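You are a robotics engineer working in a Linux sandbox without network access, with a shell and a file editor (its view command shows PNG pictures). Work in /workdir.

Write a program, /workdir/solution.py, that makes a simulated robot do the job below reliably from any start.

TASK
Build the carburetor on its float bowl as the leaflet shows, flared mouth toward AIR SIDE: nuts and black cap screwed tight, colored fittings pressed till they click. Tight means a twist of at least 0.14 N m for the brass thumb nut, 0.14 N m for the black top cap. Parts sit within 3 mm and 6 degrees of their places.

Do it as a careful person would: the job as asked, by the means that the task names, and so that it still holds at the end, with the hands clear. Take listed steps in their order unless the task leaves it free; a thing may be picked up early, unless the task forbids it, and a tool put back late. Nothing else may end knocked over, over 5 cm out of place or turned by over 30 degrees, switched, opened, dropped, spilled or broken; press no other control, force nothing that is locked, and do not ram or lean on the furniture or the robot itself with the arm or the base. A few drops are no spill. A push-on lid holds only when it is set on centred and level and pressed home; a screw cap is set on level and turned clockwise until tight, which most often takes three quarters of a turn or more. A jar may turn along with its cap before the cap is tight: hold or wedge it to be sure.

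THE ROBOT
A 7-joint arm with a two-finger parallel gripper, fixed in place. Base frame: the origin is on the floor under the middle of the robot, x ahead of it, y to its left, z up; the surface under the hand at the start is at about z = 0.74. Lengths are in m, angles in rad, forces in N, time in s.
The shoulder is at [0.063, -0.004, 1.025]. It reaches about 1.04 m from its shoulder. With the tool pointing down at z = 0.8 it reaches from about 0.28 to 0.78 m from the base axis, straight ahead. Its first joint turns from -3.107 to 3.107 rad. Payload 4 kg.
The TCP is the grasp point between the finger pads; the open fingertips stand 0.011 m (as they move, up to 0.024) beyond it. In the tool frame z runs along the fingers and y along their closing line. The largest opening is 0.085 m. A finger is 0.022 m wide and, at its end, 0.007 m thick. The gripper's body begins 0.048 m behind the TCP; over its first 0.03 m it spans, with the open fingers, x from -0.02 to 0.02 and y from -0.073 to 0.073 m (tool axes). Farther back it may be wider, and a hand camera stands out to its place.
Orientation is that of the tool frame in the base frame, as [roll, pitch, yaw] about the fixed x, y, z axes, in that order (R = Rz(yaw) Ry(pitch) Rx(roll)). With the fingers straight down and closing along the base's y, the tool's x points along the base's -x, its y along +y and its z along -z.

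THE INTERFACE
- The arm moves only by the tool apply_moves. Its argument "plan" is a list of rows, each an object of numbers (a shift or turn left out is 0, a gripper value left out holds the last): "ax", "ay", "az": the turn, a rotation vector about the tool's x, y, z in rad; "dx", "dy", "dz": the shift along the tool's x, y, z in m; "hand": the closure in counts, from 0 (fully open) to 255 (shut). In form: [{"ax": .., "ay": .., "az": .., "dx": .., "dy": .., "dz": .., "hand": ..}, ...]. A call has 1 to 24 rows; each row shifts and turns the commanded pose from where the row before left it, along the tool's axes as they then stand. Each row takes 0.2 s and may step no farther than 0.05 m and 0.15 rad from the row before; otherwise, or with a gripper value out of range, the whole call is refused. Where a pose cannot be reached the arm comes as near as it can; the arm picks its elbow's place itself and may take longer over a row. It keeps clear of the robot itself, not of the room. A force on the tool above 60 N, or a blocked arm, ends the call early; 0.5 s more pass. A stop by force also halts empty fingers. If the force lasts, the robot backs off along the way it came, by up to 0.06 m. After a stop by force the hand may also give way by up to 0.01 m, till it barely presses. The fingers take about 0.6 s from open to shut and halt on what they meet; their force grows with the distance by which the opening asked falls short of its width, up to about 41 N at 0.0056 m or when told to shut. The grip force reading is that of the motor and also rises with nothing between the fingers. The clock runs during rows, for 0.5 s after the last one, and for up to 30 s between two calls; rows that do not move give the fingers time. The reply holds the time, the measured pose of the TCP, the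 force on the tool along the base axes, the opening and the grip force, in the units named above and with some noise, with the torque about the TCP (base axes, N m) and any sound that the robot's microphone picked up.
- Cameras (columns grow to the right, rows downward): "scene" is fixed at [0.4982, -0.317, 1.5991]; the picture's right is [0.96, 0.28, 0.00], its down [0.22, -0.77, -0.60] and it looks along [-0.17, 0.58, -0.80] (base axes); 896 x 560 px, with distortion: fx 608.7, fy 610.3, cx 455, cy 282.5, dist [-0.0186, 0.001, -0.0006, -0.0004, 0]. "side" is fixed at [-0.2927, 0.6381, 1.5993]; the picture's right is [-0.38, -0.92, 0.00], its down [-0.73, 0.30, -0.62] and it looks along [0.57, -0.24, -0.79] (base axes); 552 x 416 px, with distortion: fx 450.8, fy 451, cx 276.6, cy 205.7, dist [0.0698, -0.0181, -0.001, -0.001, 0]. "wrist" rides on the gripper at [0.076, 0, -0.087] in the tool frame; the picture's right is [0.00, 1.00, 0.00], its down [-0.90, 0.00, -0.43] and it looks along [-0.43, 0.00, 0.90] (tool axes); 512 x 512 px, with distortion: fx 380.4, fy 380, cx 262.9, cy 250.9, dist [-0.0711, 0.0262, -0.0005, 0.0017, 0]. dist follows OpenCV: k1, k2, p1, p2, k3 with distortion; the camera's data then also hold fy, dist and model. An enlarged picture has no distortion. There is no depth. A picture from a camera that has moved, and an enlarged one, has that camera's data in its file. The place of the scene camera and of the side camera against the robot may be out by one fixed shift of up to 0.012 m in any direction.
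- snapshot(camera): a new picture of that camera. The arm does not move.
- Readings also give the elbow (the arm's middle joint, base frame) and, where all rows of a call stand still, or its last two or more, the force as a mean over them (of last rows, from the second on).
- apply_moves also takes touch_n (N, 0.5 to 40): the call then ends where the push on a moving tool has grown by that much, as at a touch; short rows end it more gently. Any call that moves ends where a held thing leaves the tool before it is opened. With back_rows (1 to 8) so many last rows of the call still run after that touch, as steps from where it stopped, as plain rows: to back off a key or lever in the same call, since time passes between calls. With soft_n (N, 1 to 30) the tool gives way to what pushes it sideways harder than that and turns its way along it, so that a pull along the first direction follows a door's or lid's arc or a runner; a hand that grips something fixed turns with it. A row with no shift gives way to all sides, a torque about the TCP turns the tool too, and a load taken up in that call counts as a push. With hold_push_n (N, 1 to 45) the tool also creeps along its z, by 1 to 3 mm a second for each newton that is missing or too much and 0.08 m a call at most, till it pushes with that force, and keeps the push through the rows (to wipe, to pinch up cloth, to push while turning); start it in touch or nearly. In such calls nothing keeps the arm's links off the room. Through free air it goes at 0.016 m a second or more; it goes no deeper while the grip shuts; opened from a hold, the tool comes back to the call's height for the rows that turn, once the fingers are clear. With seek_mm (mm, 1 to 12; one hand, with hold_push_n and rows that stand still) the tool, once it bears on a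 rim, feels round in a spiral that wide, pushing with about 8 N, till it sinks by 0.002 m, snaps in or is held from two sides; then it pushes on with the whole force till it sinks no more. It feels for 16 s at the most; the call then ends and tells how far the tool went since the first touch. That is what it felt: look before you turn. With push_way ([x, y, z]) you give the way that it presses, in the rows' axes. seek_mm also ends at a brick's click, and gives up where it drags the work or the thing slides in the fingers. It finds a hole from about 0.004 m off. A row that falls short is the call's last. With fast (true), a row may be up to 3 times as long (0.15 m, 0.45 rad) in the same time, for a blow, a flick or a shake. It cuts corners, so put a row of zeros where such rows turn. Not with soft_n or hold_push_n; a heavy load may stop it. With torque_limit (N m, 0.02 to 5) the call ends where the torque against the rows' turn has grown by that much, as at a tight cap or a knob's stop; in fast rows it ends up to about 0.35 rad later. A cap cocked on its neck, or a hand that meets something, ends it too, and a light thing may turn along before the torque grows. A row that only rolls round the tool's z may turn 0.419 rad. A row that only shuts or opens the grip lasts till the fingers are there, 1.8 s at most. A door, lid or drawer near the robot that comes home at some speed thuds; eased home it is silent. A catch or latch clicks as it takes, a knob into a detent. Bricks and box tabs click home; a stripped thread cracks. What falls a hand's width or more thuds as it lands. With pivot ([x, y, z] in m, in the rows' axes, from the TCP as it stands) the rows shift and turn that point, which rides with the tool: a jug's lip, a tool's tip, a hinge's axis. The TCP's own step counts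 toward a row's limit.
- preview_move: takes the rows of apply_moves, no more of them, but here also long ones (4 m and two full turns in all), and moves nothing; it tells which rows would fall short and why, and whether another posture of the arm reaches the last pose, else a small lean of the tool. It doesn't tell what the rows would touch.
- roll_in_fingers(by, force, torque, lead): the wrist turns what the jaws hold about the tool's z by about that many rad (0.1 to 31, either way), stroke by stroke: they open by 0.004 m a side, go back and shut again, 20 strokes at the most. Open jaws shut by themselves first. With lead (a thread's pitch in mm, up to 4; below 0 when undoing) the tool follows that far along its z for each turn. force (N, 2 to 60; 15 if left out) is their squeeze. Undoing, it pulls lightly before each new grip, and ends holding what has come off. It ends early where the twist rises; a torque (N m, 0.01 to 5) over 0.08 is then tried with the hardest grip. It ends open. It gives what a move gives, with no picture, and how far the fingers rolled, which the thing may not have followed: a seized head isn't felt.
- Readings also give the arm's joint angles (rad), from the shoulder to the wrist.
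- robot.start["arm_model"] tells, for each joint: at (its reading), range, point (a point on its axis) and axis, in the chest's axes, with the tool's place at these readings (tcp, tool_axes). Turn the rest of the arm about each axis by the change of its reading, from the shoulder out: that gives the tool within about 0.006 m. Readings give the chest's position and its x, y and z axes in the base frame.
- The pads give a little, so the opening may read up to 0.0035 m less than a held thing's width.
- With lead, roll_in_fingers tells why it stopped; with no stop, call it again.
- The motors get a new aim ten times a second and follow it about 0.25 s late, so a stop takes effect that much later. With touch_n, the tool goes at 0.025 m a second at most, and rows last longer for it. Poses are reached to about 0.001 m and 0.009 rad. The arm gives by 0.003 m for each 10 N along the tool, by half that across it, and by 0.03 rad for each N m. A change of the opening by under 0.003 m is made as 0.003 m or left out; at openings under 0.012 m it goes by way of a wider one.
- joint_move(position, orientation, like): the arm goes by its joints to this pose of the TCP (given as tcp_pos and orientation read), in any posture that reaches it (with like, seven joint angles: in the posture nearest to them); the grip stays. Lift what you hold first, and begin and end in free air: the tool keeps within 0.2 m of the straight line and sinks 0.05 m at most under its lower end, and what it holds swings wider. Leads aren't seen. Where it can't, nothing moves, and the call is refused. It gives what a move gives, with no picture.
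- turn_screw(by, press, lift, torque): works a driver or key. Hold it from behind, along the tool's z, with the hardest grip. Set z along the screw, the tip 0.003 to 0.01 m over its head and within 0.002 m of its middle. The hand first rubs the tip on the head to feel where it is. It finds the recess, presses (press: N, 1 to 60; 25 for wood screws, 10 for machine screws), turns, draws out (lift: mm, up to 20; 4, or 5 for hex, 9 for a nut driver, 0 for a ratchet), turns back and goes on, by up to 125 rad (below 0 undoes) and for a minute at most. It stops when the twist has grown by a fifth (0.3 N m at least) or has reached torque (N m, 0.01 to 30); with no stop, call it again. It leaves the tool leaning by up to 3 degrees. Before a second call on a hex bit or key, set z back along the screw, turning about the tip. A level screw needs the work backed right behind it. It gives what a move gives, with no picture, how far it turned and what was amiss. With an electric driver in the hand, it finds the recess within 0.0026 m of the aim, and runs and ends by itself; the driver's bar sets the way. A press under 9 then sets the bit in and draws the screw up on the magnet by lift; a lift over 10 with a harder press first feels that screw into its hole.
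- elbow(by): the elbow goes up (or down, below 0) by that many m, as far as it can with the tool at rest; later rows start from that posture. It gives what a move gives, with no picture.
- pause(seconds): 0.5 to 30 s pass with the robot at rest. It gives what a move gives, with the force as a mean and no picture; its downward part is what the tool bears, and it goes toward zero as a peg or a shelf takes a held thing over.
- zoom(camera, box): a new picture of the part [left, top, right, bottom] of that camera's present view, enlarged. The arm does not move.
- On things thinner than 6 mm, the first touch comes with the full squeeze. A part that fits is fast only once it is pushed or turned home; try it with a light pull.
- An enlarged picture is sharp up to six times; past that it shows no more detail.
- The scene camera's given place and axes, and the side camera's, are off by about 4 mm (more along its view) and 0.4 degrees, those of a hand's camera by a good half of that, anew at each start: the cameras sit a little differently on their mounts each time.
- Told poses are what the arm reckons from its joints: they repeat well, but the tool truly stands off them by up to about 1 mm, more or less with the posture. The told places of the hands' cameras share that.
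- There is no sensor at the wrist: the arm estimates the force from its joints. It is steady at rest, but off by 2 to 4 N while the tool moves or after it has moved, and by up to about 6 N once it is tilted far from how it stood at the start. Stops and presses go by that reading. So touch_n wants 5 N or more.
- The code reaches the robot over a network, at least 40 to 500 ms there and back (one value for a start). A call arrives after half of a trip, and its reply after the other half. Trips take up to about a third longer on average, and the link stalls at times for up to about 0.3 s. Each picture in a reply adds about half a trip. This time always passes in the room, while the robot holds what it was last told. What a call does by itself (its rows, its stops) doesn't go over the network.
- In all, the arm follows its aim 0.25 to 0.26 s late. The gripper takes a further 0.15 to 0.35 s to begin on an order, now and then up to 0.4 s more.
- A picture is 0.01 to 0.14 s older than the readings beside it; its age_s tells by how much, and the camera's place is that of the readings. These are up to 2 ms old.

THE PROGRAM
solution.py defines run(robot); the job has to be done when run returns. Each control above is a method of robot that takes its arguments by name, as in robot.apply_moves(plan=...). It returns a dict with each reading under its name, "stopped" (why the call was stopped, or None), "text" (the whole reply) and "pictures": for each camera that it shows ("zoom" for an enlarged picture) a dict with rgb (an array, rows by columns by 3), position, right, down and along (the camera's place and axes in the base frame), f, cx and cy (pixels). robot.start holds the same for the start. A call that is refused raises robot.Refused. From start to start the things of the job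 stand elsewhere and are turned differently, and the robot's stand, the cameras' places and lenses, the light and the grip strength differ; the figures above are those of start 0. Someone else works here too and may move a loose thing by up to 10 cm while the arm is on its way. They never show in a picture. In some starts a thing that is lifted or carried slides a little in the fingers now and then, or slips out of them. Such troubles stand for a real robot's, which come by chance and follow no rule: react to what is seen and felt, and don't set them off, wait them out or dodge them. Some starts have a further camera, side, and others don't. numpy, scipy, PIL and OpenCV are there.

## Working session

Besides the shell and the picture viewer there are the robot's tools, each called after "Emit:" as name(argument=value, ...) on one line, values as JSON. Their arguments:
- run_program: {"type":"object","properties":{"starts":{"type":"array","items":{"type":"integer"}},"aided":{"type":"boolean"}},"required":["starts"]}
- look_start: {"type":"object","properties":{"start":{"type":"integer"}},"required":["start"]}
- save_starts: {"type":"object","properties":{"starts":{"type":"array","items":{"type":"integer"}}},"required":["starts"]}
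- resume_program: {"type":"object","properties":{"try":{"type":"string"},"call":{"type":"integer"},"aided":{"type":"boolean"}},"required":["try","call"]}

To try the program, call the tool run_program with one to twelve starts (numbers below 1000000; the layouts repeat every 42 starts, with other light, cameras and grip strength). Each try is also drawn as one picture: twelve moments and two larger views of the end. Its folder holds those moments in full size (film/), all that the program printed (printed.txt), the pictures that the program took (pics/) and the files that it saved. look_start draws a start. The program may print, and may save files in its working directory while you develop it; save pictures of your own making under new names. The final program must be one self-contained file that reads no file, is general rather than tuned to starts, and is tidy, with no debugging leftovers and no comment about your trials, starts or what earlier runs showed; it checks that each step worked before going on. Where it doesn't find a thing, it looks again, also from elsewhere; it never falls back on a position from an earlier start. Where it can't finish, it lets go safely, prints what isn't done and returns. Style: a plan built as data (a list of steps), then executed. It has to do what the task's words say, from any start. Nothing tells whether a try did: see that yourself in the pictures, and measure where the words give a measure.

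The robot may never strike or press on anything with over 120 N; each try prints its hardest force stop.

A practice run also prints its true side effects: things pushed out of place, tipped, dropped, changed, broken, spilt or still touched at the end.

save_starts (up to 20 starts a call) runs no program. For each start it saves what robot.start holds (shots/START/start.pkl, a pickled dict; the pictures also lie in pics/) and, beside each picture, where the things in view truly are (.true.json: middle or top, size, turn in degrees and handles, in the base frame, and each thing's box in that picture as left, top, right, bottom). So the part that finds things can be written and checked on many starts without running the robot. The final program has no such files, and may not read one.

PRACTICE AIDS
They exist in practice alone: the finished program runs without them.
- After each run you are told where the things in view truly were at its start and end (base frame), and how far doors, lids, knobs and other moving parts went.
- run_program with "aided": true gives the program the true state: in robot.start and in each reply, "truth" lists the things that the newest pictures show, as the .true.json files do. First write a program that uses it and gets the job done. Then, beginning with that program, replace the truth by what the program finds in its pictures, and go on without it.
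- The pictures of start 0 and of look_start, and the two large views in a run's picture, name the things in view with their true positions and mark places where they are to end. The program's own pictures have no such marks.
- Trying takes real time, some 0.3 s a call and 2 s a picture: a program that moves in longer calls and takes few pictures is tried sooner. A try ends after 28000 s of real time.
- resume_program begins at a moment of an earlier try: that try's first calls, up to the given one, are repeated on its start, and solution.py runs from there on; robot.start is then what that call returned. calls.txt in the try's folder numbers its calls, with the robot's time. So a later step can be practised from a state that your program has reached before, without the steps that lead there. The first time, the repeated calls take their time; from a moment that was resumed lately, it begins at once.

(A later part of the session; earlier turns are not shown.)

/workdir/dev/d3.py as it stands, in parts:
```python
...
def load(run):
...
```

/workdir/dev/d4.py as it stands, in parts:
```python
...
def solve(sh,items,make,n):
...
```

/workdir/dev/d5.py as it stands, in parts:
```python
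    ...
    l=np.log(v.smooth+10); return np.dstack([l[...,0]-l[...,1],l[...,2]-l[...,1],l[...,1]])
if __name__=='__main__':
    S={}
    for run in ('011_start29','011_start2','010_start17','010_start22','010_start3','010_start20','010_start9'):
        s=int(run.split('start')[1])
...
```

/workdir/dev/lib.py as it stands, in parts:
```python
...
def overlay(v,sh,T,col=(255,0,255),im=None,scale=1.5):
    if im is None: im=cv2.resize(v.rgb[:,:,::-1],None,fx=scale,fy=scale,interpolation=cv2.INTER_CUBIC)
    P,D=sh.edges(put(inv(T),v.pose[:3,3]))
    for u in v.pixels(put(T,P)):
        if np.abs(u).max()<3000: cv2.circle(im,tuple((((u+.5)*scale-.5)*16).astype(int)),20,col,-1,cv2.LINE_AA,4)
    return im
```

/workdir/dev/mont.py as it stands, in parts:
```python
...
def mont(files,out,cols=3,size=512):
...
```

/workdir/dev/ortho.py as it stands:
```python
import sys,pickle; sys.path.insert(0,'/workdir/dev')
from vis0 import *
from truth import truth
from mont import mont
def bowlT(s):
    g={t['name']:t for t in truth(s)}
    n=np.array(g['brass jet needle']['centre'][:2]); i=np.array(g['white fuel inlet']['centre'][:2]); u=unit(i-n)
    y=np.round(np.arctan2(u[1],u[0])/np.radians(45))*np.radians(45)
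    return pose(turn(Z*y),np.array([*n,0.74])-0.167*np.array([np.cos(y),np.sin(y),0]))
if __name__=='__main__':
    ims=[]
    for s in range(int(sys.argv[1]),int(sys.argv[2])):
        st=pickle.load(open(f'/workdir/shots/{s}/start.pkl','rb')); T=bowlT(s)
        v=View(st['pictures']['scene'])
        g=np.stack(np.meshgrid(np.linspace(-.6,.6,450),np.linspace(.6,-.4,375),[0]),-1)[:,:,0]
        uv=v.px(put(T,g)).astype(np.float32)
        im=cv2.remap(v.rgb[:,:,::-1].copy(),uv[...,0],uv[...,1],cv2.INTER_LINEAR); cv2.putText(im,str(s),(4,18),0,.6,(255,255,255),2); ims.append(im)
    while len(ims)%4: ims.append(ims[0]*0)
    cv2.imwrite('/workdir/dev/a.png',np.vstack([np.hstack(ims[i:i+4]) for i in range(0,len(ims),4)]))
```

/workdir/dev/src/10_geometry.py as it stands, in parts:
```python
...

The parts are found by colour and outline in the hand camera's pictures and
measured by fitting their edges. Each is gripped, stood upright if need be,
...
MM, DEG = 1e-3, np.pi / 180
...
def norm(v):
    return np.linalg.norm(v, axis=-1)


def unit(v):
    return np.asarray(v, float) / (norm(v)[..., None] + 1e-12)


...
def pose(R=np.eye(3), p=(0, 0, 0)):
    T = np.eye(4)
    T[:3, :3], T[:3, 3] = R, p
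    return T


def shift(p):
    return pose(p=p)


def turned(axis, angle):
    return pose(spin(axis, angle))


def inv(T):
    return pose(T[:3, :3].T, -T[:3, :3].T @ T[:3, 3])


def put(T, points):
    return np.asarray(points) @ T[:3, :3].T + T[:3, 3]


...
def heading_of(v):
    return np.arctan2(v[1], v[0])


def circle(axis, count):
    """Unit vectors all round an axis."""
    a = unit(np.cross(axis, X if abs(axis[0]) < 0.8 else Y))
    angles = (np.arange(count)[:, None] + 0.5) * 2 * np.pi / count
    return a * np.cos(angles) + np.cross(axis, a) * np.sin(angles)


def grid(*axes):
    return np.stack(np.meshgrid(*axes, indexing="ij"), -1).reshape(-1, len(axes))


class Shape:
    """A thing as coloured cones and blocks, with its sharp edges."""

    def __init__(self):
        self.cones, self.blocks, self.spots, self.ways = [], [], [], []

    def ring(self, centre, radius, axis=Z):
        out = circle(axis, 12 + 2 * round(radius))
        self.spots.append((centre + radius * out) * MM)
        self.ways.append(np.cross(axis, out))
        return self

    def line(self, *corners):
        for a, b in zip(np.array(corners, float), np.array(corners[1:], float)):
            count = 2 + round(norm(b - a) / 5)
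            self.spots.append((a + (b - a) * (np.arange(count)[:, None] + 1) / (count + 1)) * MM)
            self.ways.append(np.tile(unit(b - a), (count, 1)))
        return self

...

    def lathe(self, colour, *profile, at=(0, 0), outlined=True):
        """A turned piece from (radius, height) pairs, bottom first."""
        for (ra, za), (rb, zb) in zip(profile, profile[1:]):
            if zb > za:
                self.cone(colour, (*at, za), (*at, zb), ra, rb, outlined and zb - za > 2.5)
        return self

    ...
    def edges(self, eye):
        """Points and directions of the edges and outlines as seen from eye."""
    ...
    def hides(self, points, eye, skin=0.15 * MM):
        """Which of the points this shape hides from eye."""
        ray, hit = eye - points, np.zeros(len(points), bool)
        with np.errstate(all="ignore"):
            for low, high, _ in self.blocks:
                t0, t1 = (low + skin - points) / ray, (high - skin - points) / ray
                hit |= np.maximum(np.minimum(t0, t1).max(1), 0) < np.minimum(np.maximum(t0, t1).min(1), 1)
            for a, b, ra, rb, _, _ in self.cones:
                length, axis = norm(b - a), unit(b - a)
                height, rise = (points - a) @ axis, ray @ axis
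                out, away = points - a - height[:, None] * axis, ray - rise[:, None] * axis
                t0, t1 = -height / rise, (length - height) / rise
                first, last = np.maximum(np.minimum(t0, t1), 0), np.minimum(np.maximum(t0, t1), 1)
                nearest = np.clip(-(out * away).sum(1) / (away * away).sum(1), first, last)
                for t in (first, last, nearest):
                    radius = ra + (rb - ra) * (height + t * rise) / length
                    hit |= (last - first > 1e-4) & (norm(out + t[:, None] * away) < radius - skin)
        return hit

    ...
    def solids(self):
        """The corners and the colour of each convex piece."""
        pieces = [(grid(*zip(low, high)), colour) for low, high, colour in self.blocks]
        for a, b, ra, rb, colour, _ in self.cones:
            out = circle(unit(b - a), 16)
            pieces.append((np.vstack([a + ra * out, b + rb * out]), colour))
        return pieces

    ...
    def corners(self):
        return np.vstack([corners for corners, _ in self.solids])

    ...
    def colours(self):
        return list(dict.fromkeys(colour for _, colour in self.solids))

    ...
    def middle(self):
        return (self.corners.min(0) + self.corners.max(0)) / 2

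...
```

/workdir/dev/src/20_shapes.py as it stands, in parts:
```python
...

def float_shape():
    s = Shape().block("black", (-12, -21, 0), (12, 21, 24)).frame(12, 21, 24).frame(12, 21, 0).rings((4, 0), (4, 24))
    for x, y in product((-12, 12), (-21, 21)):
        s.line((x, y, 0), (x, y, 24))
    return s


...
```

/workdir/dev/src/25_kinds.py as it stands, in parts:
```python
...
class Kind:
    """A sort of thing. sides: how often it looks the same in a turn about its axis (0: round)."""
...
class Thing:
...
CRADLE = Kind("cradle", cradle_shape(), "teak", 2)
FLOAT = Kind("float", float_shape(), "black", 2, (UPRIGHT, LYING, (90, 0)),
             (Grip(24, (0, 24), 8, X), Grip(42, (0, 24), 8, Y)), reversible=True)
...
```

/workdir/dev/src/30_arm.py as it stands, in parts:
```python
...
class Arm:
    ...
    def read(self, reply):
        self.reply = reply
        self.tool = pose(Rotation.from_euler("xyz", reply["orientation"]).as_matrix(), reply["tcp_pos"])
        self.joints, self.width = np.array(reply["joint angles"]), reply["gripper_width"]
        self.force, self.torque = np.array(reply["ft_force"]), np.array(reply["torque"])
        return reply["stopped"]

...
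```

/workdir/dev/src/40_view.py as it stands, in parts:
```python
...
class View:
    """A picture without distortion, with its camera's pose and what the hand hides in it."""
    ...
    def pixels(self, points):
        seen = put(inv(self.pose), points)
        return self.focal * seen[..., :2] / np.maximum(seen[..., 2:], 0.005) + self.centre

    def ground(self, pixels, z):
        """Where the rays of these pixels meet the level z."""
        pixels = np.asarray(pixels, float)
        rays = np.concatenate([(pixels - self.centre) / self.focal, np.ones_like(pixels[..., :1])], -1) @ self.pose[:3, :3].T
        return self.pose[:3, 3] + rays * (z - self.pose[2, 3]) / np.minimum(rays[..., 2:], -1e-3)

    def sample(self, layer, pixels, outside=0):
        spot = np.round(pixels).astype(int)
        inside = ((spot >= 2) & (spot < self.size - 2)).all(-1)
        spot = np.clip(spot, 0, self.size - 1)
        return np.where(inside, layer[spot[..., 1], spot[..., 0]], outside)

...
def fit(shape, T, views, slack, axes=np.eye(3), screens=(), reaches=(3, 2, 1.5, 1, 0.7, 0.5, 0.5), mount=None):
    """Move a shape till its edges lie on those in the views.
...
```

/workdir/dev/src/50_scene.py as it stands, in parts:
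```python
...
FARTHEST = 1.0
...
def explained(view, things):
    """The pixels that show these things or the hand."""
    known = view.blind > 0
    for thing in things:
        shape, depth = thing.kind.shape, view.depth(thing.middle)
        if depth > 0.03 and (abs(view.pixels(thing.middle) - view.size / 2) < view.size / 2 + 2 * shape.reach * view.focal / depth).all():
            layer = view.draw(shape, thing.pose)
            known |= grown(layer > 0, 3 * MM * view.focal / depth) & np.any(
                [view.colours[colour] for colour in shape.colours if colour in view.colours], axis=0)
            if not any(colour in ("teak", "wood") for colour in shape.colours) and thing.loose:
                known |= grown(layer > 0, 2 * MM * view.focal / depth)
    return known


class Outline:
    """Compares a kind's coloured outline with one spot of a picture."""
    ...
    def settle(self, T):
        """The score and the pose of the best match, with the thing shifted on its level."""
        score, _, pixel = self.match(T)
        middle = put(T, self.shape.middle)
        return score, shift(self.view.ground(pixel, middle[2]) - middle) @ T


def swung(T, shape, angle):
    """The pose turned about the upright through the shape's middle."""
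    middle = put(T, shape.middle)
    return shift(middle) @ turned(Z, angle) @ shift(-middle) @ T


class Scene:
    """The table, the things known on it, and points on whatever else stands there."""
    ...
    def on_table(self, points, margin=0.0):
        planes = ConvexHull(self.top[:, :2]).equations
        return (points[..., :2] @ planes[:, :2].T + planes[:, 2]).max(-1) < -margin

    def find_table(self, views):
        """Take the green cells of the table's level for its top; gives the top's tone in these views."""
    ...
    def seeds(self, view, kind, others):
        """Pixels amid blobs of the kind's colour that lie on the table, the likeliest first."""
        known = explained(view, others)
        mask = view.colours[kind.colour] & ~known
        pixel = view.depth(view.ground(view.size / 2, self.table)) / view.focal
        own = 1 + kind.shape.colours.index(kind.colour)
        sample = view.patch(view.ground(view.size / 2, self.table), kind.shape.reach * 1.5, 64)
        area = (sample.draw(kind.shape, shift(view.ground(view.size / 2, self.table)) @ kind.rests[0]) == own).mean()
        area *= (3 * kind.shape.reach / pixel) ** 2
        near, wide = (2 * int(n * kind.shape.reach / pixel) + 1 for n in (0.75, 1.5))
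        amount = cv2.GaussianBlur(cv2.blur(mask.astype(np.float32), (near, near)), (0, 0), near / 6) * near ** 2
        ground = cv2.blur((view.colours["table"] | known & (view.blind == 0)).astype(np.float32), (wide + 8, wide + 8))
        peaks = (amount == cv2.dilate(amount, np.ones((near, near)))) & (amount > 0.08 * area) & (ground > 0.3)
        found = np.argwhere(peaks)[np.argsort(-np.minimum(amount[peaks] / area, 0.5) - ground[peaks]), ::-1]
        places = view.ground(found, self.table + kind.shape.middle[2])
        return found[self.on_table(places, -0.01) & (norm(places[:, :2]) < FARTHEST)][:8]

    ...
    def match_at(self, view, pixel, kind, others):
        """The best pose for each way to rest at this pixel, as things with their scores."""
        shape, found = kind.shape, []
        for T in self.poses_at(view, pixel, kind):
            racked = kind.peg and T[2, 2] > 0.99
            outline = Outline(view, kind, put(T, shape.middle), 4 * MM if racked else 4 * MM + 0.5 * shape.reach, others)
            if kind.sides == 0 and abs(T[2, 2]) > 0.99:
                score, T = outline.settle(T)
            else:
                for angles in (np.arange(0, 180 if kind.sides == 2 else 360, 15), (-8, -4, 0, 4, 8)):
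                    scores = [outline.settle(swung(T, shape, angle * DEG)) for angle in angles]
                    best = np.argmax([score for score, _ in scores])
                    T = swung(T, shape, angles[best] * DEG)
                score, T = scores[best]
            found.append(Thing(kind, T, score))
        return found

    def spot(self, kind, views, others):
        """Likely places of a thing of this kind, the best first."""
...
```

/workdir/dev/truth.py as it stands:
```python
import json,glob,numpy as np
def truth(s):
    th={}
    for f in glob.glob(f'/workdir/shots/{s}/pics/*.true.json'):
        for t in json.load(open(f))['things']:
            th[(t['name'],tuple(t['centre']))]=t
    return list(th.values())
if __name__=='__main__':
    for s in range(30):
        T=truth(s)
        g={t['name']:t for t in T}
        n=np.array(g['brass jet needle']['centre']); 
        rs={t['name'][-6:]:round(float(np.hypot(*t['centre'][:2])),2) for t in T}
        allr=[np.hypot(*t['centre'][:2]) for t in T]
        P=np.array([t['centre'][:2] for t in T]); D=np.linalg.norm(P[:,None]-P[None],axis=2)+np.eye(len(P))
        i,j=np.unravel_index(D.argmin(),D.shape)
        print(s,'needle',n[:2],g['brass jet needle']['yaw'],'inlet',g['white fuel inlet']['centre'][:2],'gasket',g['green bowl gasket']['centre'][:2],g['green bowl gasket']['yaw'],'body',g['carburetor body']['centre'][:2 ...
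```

View /workdir/dev/a.png

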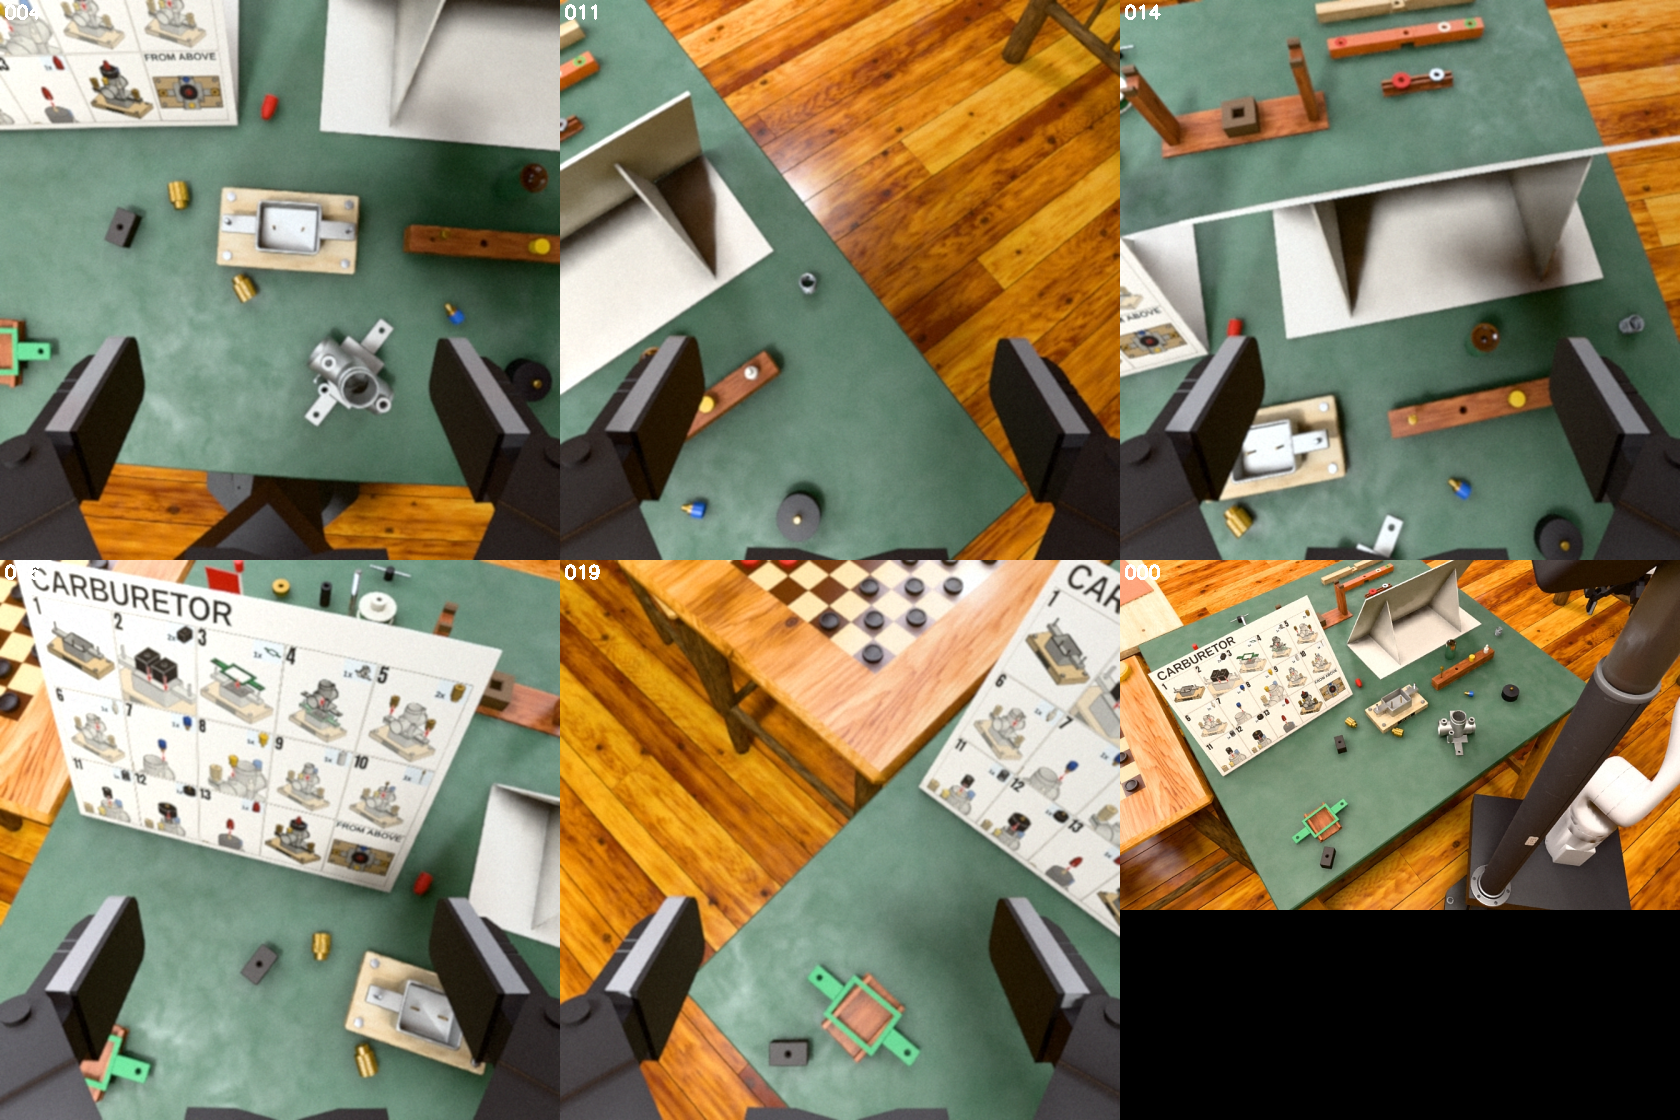

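```bash
cd /workdir/dev; cat > g2.py <<'E'
from d5 import *
D=load('011_start2'); V=D['survey']; B=D['bowl']; st=pickle.load(open('/workdir/shots/2/start.pkl','rb')); sc=View(st['pictures']['scene'])
k=512/560; a,b,c,d,e=V[0],V[3],V[4],V[5],V[6]
def g(v,u,k=k): return np.round(put(inv(B),v.ground(np.array(u)*k,.74))*1000)
def tri(*obs):
    A=np.zeros((3,3));r=np.zeros(3)
    for v,u,k in obs:
        o=v.pose[:3,3]; w=unit(v.ground(np.array(u)*k,0)-o); M=np.eye(3)-np.outer(w,w); A+=M; r+=M@o
    return np.round(put(inv(B),np.linalg.solve(A,r))*1000)
print('R foot',g(a,(321,130)),g(c,(166,337)),g(c,(482,277)),g(b,(212,251)),'far',g(b,(148,157)),'toes',g(c,(232,315)),g(c,(425,280)),g(b,(155,276)),g(a,(392,124)))
print('R top',tri((b,(129,93),k),(sc,(1454-1120,562-560),1.6)),tri((d,(495,225),k),(sc,(1365-1120,591-560),1.6)))
print('gusset top',tri((b,(58,165),k),(sc,(1430-1120,580-560),1.6)))
print('L foot',g(a,(237,124)),g(d,(388,330)),g(d,(80,255)),g(e,(360,228)))
print('L top',tri((d,(502,90),k),(sc,(1307-1120,596-560),1.6)))
E
python3 g2.py; python3 - <<'E'
import cv2,numpy as np
ims=[cv2.resize(cv2.imread(f'/workdir/shots/{s}/pics/000_scene.png'),(448,280),interpolation=cv2.INTER_AREA) for s in range(10,30)]
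cv2.imwrite('/workdir/dev/a.png',np.vstack([np.hstack(ims[i:i+4]) for i in range(0,20,4)]))
E
```

```text
R foot [ 31. 124.   2.] [ 30. 129.   2.] [445. 127.   2.] [448. 127.   2.] far [453. 302.   2.] toes [115. 140.   2.] [370. 138.   2.] [369. 142.   2.] [115. 137.   2.]
R top [467. 295. 141.] [-82.  53. 405.]
gusset top [356. 279. 123.]
L foot [-70. 124.   2.] [-73. 127.   2.] [-487.   93.    2.] [-488.   93.    2.]
L top [-97. 225. 306.]
```

View /workdir/dev/a.png

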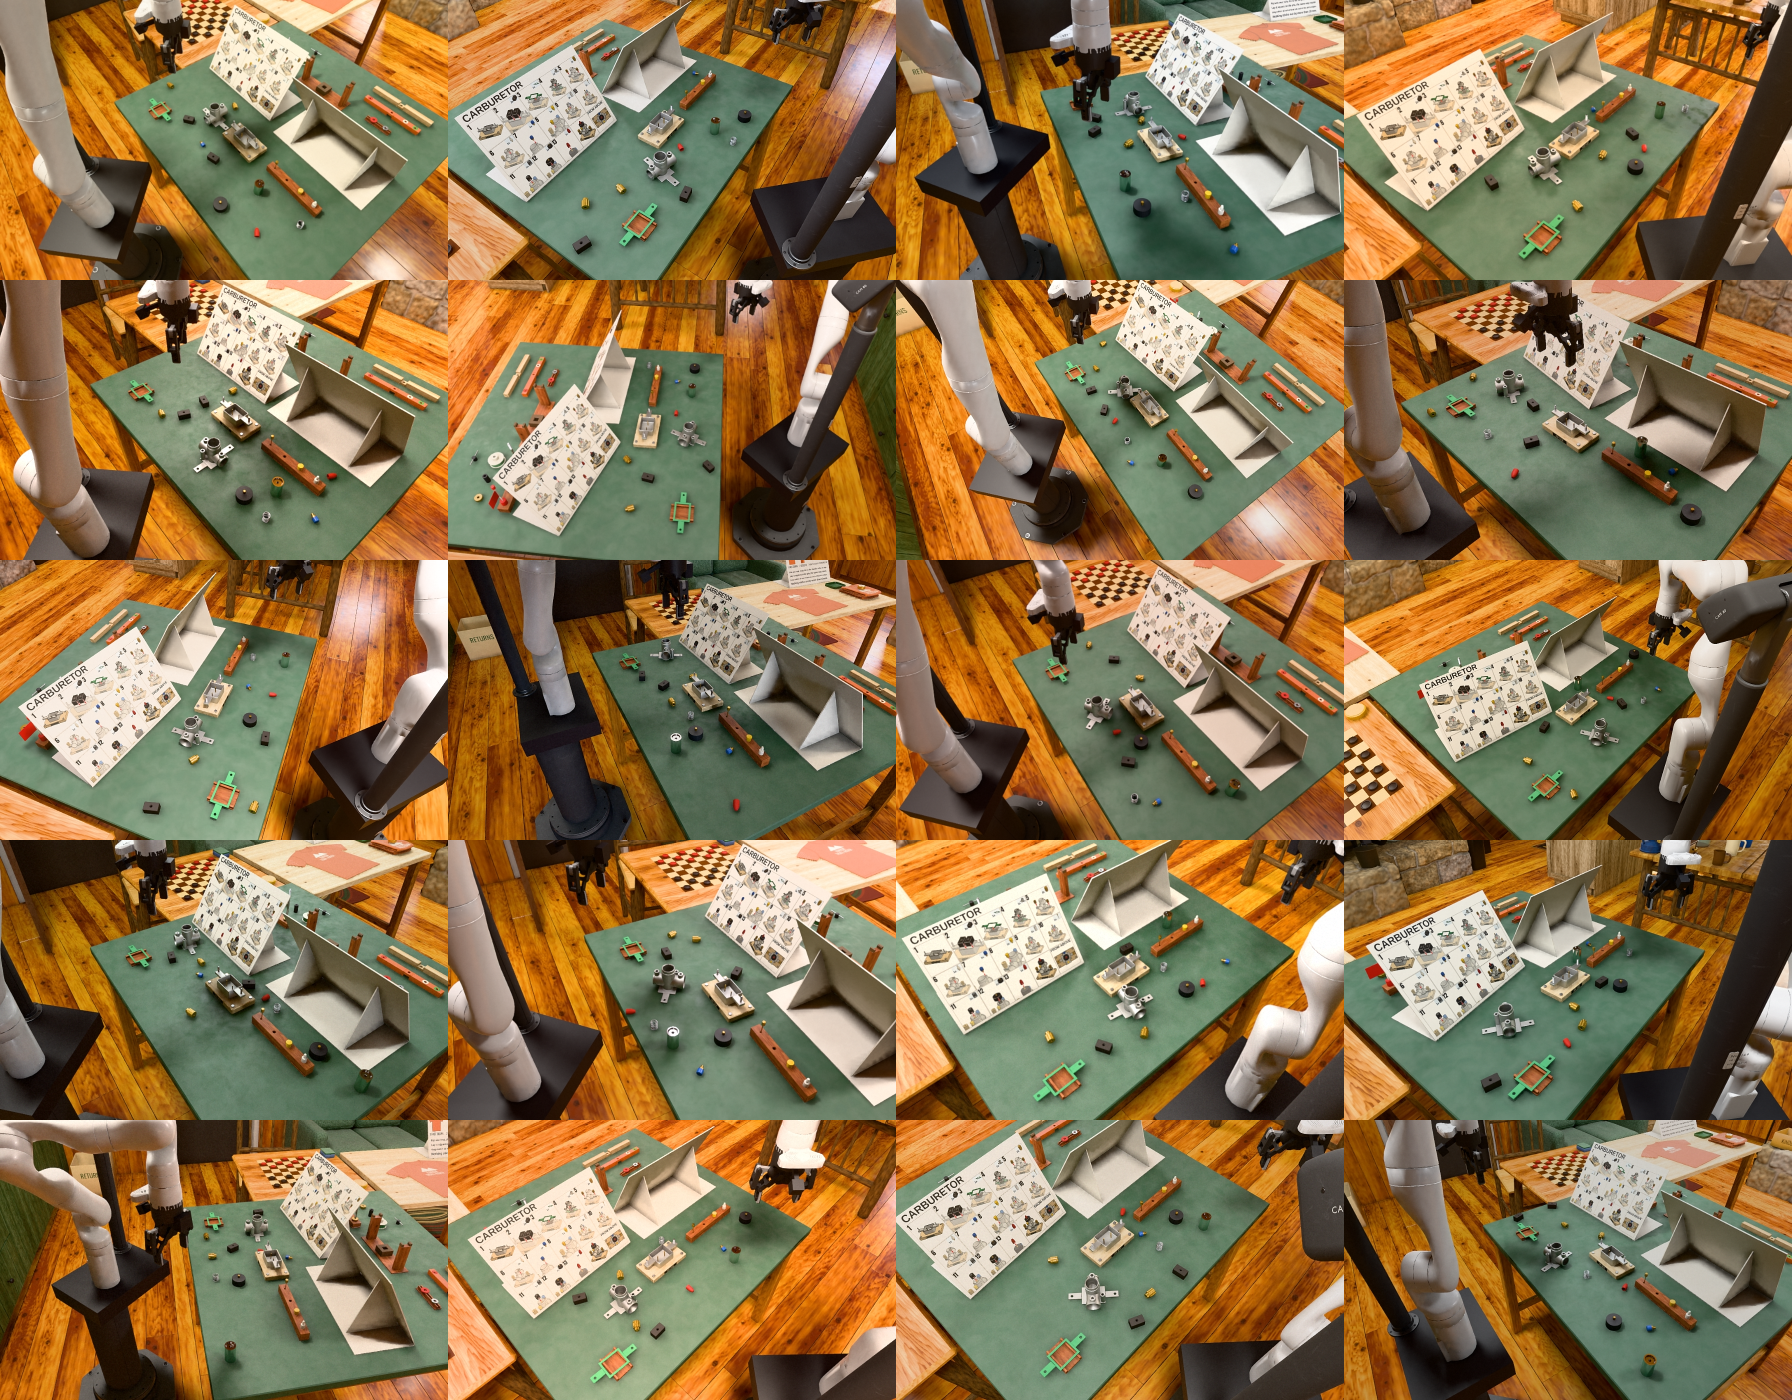

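```bash
cd /workdir/dev; python3 - <<'E'
p='src/10_geometry.py'; s=open(p).read()
s=s.replace('''    """A thing as coloured cones and blocks, with its sharp edges."""

    def __init__(self):
        self.cones, self.blocks, self.spots, self.ways = [], [], [], []
''','''    """A thing as coloured cones, blocks and thin plates, with its sharp edges."""

    def __init__(self):
        self.cones, self.blocks, self.plates, self.spots, self.ways = [], [], [], [], []
''')
s=s.replace('''    def lathe(self,''','''    def plate(self, colour, *corners):
        self.plates.append((np.array(corners) * MM, colour))
        return self.line(*corners, corners[0])

    def lathe(self,''')
s=s.replace('''            for a, b, ra, rb, _, _ in self.cones:
                length, axis = norm(b - a), unit(b - a)
                height, rise''','''            for corners, _ in self.plates:
                sides = np.roll(corners, -1, 0) - corners
                normal = np.cross(*sides[:2])
                t = (corners[0] - points) @ normal / (ray @ normal)
                inside = np.cross(sides, (points + t[:, None] * ray)[:, None] - corners) @ normal > 0
                hit |= (t > 0.01) & (t < 1) & inside.all(1)
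            for a, b, ra, rb, _, _ in self.cones:
                length, axis = norm(b - a), unit(b - a)
                height, rise''')
s=s.replace('''for low, high, colour in self.blocks]
''','''for low, high, colour in self.blocks] + self.plates
''')
s=s.replace('''        for a, b, ra, rb, _, _ in self.cones:
            out = circle(unit(b - a), 8 +''','''        for corners, _ in self.plates:
            a, b, c, d = corners[[0, 1, 2, -1]]
            u, v = grid(*(np.linspace(0, 1, 2 + int(norm(side) / (2 * gap))) for side in (b - a, d - a))).T[..., None]
            points.append((a + u * (b - a)) * (1 - v) + (d + u * (c - d)) * v)
        for a, b, ra, rb, _, _ in self.cones:
            out = circle(unit(b - a), 8 +''')
open(p,'w').write(s)
E
cat > g3.py <<'E'
from d5 import *
def stand(w,d,lean,L,gx,toe,gl,y0=0):
    s=Shape().plate("paper",(-w,-d,2),(w,-d,2),(w,d,2),(-w,d,2)); up=np.array([0,np.sin(lean*DEG),np.cos(lean*DEG)]); f=np.array([0,-d+y0,2.])
    s.plate("paper",f-w*X,f+w*X,f+w*X+L*up,f-w*X+L*up)
    for k in(-1,1): s.plate("paper",f+k*gx*X,(k*gx,toe,2),f+k*gx*X+gl*up)
    return s
if __name__=='__main__':
  D=load('011_start2'); V=D['survey']; B=D['bowl']; ims=[]
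  for name,T0,p in (('R',B@shift((.24,.213,0))@turned(Z,np.pi),[210,87,20,240,127,75,160]),('L',B@shift((-.287,.197,0))@turned(Z,4.4*DEG),[210,87,20,320,127,75,200])):
    def sc(p):
        return fit(stand(*p),T0,V,(5,5,0,0,0,2),reaches=(8,5,3,2))
    best=sc(p)
    for rnd in range(2):
      for i,vals in ((2,np.arange(-6,6.1,2)),(3,np.arange(-40,41,8)),(0,(-2,-1,1,2)),(1,(-4,-2,2,4)),(4,(-2,2)),(5,(-4,4)),(6,(-30,-15,15,30))):
        q=list(p)
        for v in vals:
            r=list(p); r[i]+=v/(1+2*rnd); o=sc(r)
            if o[1]>best[1]: best,q=o,r
        p=q
    print(name,np.round(p,1),best[1],put(inv(B),best[0][:3,3]))
    ims+=[overlay(V[i],stand(*p),best[0],scale=1) for i in ((3,4,5) if name=='R' else (0,5,6))]
  mont(ims,'a.png',3,512)
E
time python3 g3.py
```

```text
R [211.  87.  22. 240. 129.  75. 145.] 0.6376917 [0.239 0.213 0.   ]
L [210.3  87.7  22.  288.  124.3  73.7 180. ] 0.80847 [-0.287  0.197 -0.   ]
real	0m6.943s
user	0m7.023s
sys	0m0.144s
```

View /workdir/dev/a.png

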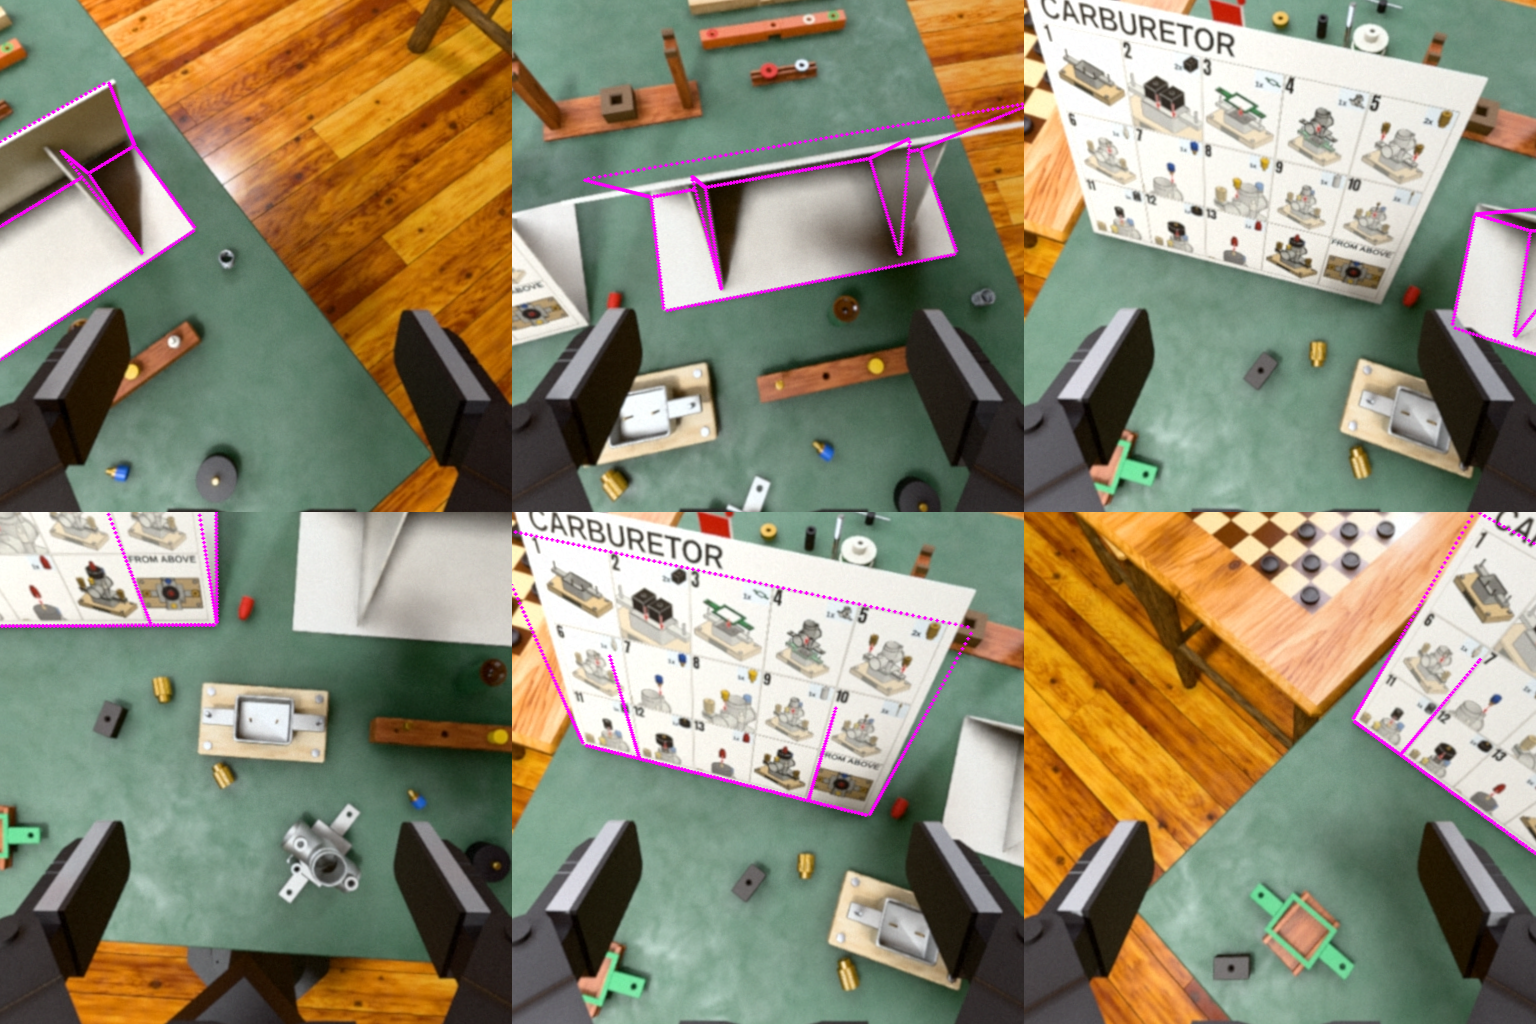

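```bash
cd /workdir/dev; cat > g4.py <<'E'
from g3 import *
ims=[]
for run in ('011_start2','011_start29'):
  D=load(run); V=D['survey']; B=D['bowl']
  for name,T0 in (('R',B@shift((.239,.213,0))@turned(Z,np.pi)),('L',B@shift((-.287,.197,0))@turned(Z,4.4*DEG))):
    if name=='L' and '29' in run: continue
    res=[]
    for lean in np.arange(14,25,1):
      for L in np.arange(220,340,8):
        s=stand(210.5,87.5,lean,L,127,75,160); s.spots=s.spots[:8]; s.ways=s.ways[:8]
        T,m=fit(s,T0,V,(1,1,0,0,0,.3),reaches=(3,2)); res.append((round(m,2),lean,L))
    res.sort(reverse=True); print(run,name,res[:5]); m,lean,L=res[0]
    if '29' not in run: ims+=[overlay(V[i],stand(210.5,87.5,lean,L,127,75,.62*L),T0,scale=1) for i in ((3,4) if name=='R' else (5,))]
mont(ims,'a.png',3,512)
E
time python3 g4.py
```

```text
011_start2 R [(np.float32(0.71), np.int64(24), np.int64(252)), (np.float32(0.7), np.int64(24), np.int64(260)), (np.float32(0.7), np.int64(23), np.int64(252)), (np.float32(0.7), np.int64(23), np.int64(236)), (np.float32(0.7), np.int64(22), np.int64(236))]
011_start2 L [(np.float32(0.87), np.int64(23), np.int64(316)), (np.float32(0.86), np.int64(24), np.int64(284)), (np.float32(0.86), np.int64(23), np.int64(284)), (np.float32(0.86), np.int64(22), np.int64(316)), (np.float32(0.85), np.int64(24), np.int64(244))]
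011_start29 R [(np.float32(0.72), np.int64(24), np.int64(244)), (np.float32(0.71), np.int64(23), np.int64(228)), (np.float32(0.71), np.int64(23), np.int64(220)), (np.float32(0.7), np.int64(24), np.int64(236)), (np.float32(0.7), np.int64(24), np.int64(220))]
real	0m9.436s
user	0m9.501s
sys	0m0.172s
```

View /workdir/dev/a.png

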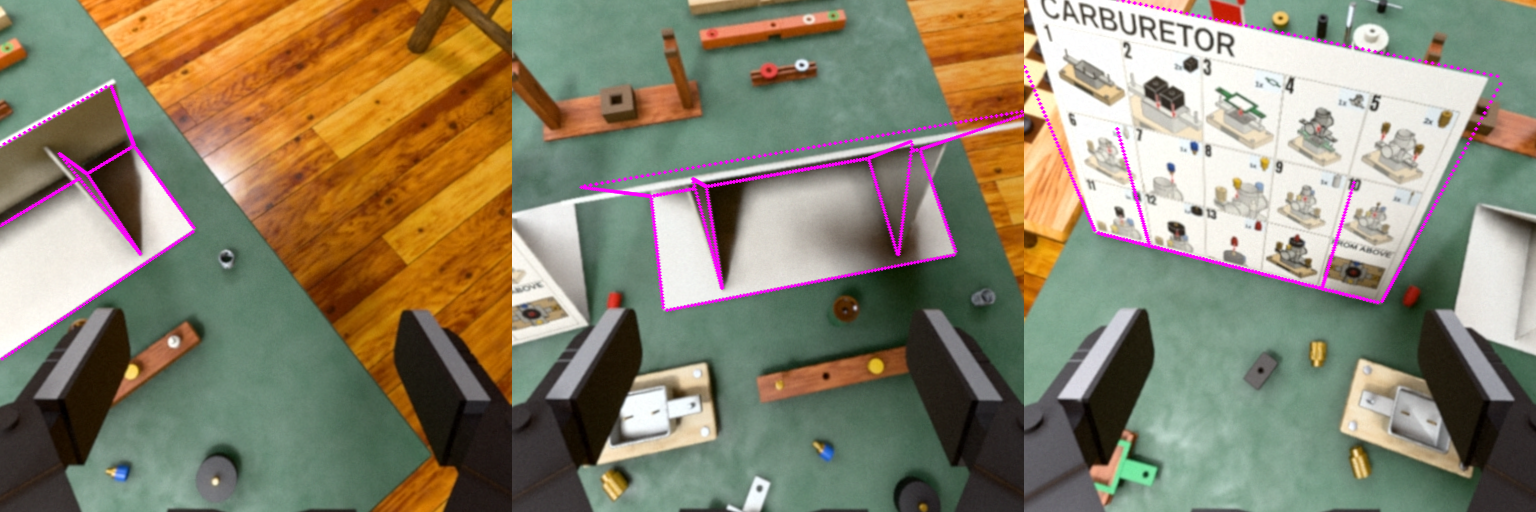

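```bash
cd /workdir/dev; sed -i 's/np.arange(14,25,1)/np.arange(24,33,1)/; s/np.arange(220,340,8)/np.arange(250,370,5)/; s/res.append((round(m,2),lean,L))/res.append((round(float(m),2),int(lean),int(L)))/' g4.py; python3 g4.py
```

```text
011_start2 R [(0.77, 26, 275), (0.76, 26, 280), (0.75, 26, 290), (0.75, 26, 285), (0.75, 26, 265)]
011_start2 L [(0.97, 29, 305), (0.96, 30, 355), (0.96, 30, 270), (0.96, 29, 365), (0.96, 29, 360)]
011_start29 R [(0.72, 26, 280), (0.72, 25, 260), (0.71, 27, 300), (0.71, 27, 290), (0.71, 26, 285)]
```

View /workdir/dev/a.png

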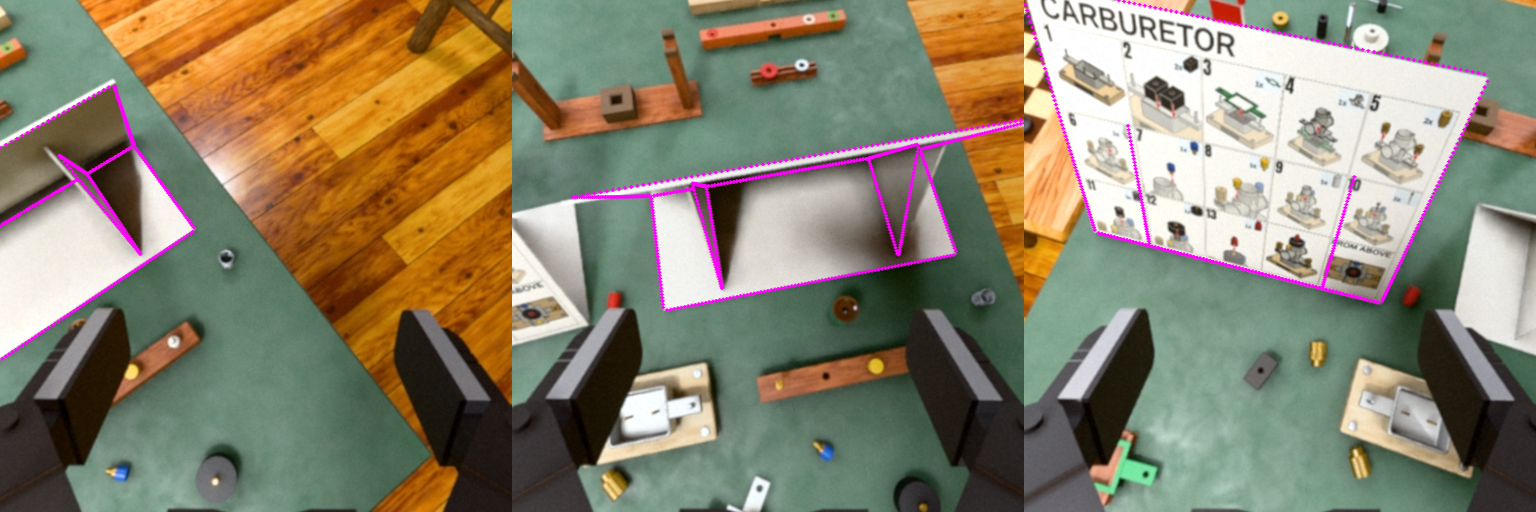

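```bash
cd /workdir/dev; python3 - <<'E'
p='src/10_geometry.py'; s=open(p).read()
s=s.replace("(t > 0.01) & (t < 1)","(t > 0.002) & (t < 1)").replace("int(norm(side) / (2 * gap))","int(norm(side) / (1.5 * gap))")
open(p,'w').write(s)
p='src/20_shapes.py'; s=open(p).read()
s=s.replace('''def float_shape():''','''def stand_shape():
    s = Shape().plate("steel", (-210, -87, 2), (210, -87, 2), (210, 87, 2), (-210, 87, 2))
    for y in (-87, -83):
        s.plate("steel", (-210, y, 2), (210, y, 2), (210, y + 143, 270), (-210, y + 143, 270))
    for x in (-127, 127):
        s.plate("steel", (x, -82, 2), (x, 75, 2), (x, 14, 182))
    return s


def float_shape():''')
open(p,'w').write(s)
p='src/25_kinds.py'; s=open(p).read()
s=s.replace('''FLOAT = Kind(''','''STAND = Kind("leaflet stand", stand_shape(), "steel", 1)
FLOAT = Kind(''')
open(p,'w').write(s)
p='src/50_scene.py'; s=open(p).read()
s=s.replace(''' for colour in shape.colours) and thing.loose:''',''' for colour in shape.colours):''')
open(p,'w').write(s)
E
cat > t4.py <<'E'
from d5 import *
import time
out={}
ims=[]
for s in map(int,sys.argv[1:]):
    S=Scene(); S.table=.739; B=bowlT(s)
    st=pickle.load(open(f'/workdir/shots/{s}/start.pkl','rb')); F=[View(st['pictures'][c]) for c in ('scene',)]
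    for v in F: v.tone=S.find_table([v])
    txt=''; t0=time.time()
    for n in range(2):
        c=S.spot(STAND,F,S.things)
        if not c: txt+=' NONE'; continue
        t=c[0]; S.things.append(t); L=inv(B)@t.pose
        txt+=' | %.2f %s %.0f'%(t.score,np.round(L[:2,3]*1000),heading_of(L[:3,0])/DEG)
    print(s,txt,'%.1fs'%(time.time()-t0))
E
python3 t4.py 0 1 2 3 10 11 13 15 18 26 27
```

```text
0  NONE NONE 0.1s
1  | 0.71 [246. 215.] 180 NONE 0.2s
2  | 0.85 [-278.  199.] 4 NONE 0.2s
3  NONE NONE 0.1s
10  NONE NONE 0.1s
11  | 0.80 [-254.  260.] 4 | 0.70 [272. 237.] 180 0.2s
13  NONE NONE 0.1s
15  | 0.79 [-242.  254.] -19 | 0.72 [239. 225.] 180 0.2s
18  | 0.82 [-236.  241.] -11 | 0.73 [214. 222.] 176 0.3s
26  | 0.71 [-252.  277.] -0 | 0.48 [198. 230.] -176 0.2s
27  | 0.84 [-233.  219.] 4 | 0.73 [260. 220.] 180 0.3s
```

```bash
cd /workdir/dev; python3 - <<'E'
p='src/50_scene.py'; s=open(p).read()
s=s.replace('''        mask = view.colours[kind.colour] & ~known
''','''        mask = view.colours[kind.colour] & ~known
        if kind is STAND:
            places = grid(*[np.arange(-FARTHEST, FARTHEST, 0.12)] * 2, [self.table + kind.shape.middle[2]])
            found = view.pixels(places[self.on_table(places, 0.1)])
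            return found[view.sample(cv2.blur(mask.astype(np.float32), (15, 15)), found) > 0.5]
''')
old=s[s.index("            racked = kind.peg and T[2, 2] > 0.99"):s.index("            found.append(Thing(kind, T, score))")]
new='''            play = 4 * MM + (0 if kind.peg and T[2, 2] > 0.99 else 0.5 * shape.reach)
            rounds = [np.arange(0, 180 if kind.sides == 2 else 360, 15), (-10, -5, 0, 5, 10), (-3, 0, 3)]
            for angles in [(0,)] if kind.sides == 0 and abs(T[2, 2]) > 0.99 else rounds:
                outline = Outline(view, kind, put(T, shape.middle), play, others)
                score, T = max((outline.settle(swung(T, shape, angle * DEG)) for angle in angles), key=lambda pair: pair[0])
                play = max(0.4 * play, 3 * MM)
'''
s=s.replace(old,new)
open(p,'w').write(s)
E
python3 t4.py $(seq 0 29)
```

```text
0  | 0.74 [-222.  222.] -0 | 0.63 [145. 221.] 180 0.8s
1  | 0.84 [-289.  235.] 7 | 0.74 [231. 214.] -178 0.6s
2  | 0.85 [-276.  201.] 5 | 0.76 [247. 227.] 180 1.5s
3  | 0.73 [-278.  258.] 8 | 0.58 [145. 206.] -177 0.8s
4  NONE NONE 0.0s
5  | 0.79 [-235.  160.] 2 | 0.80 [252. 212.] 180 2.0s
6  | 0.78 [-225.  224.] -0 | 0.67 [227. 202.] -175 1.7s
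7  | 0.77 [-201.  268.] -0 | 0.74 [245. 214.] -177 2.0s
8  | 0.75 [-261.  201.] -2 | 0.71 [233. 221.] 178 0.8s
9  | 0.83 [-266.  241.] -7 | 0.81 [250. 233.] 180 1.5s
10  | 0.81 [-227.  236.] -0 | 0.77 [244. 213.] 180 1.7s
11  | 0.81 [-260.  250.] -0 | 0.76 [243. 216.] 177 1.6s
12  | 0.74 [-260.  255.] 2 | 0.77 [243. 209.] -175 1.0s
13  | 0.85 [-267.  233.] 5 | 0.79 [253. 222.] 180 1.5s
14  | 0.73 [-208.  231.] -0 | 0.49 [167. 195.] 172 1.0s
15  | 0.80 [-242.  255.] -17 | 0.75 [251. 224.] -177 1.5s
16  | 0.81 [-239.  219.] 8 | 0.79 [235. 225.] 180 1.4s
17  | 0.61 [-216.  352.] 125 | 0.53 [127. 229.] 180 1.3s
18  | 0.82 [-241.  244.] -12 | 0.79 [238. 218.] 180 1.8s
19  | 0.72 [-228.  211.] -0 | 0.75 [239. 213.] 180 1.6s
20  | 0.76 [-200.  289.] -0 | 0.65 [155. 217.] 180 1.5s
21  | 0.78 [-269.  205.] -10 | 0.65 [248. 230.] 177 1.1s
22  | 0.80 [-258.  204.] -0 | 0.56 [233. 228.] 180 0.9s
23  NONE NONE 0.0s
24  | 0.84 [-265.  210.] -0 | 0.74 [245. 218.] 180 1.5s
25  | 0.80 [-216.  237.] 10 | 0.75 [251. 205.] 180 1.8s
26  | 0.76 [-243.  268.] 5 | 0.54 [233. 201.] 175 1.4s
27  | 0.83 [-234.  216.] 5 | 0.78 [235. 210.] 180 1.3s
28  | 0.84 [-213.  276.] 5 | 0.80 [248. 220.] 177 1.7s
29  | 0.77 [-259.  228.] 5 | 0.69 [157. 205.] 180 1.7s
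```

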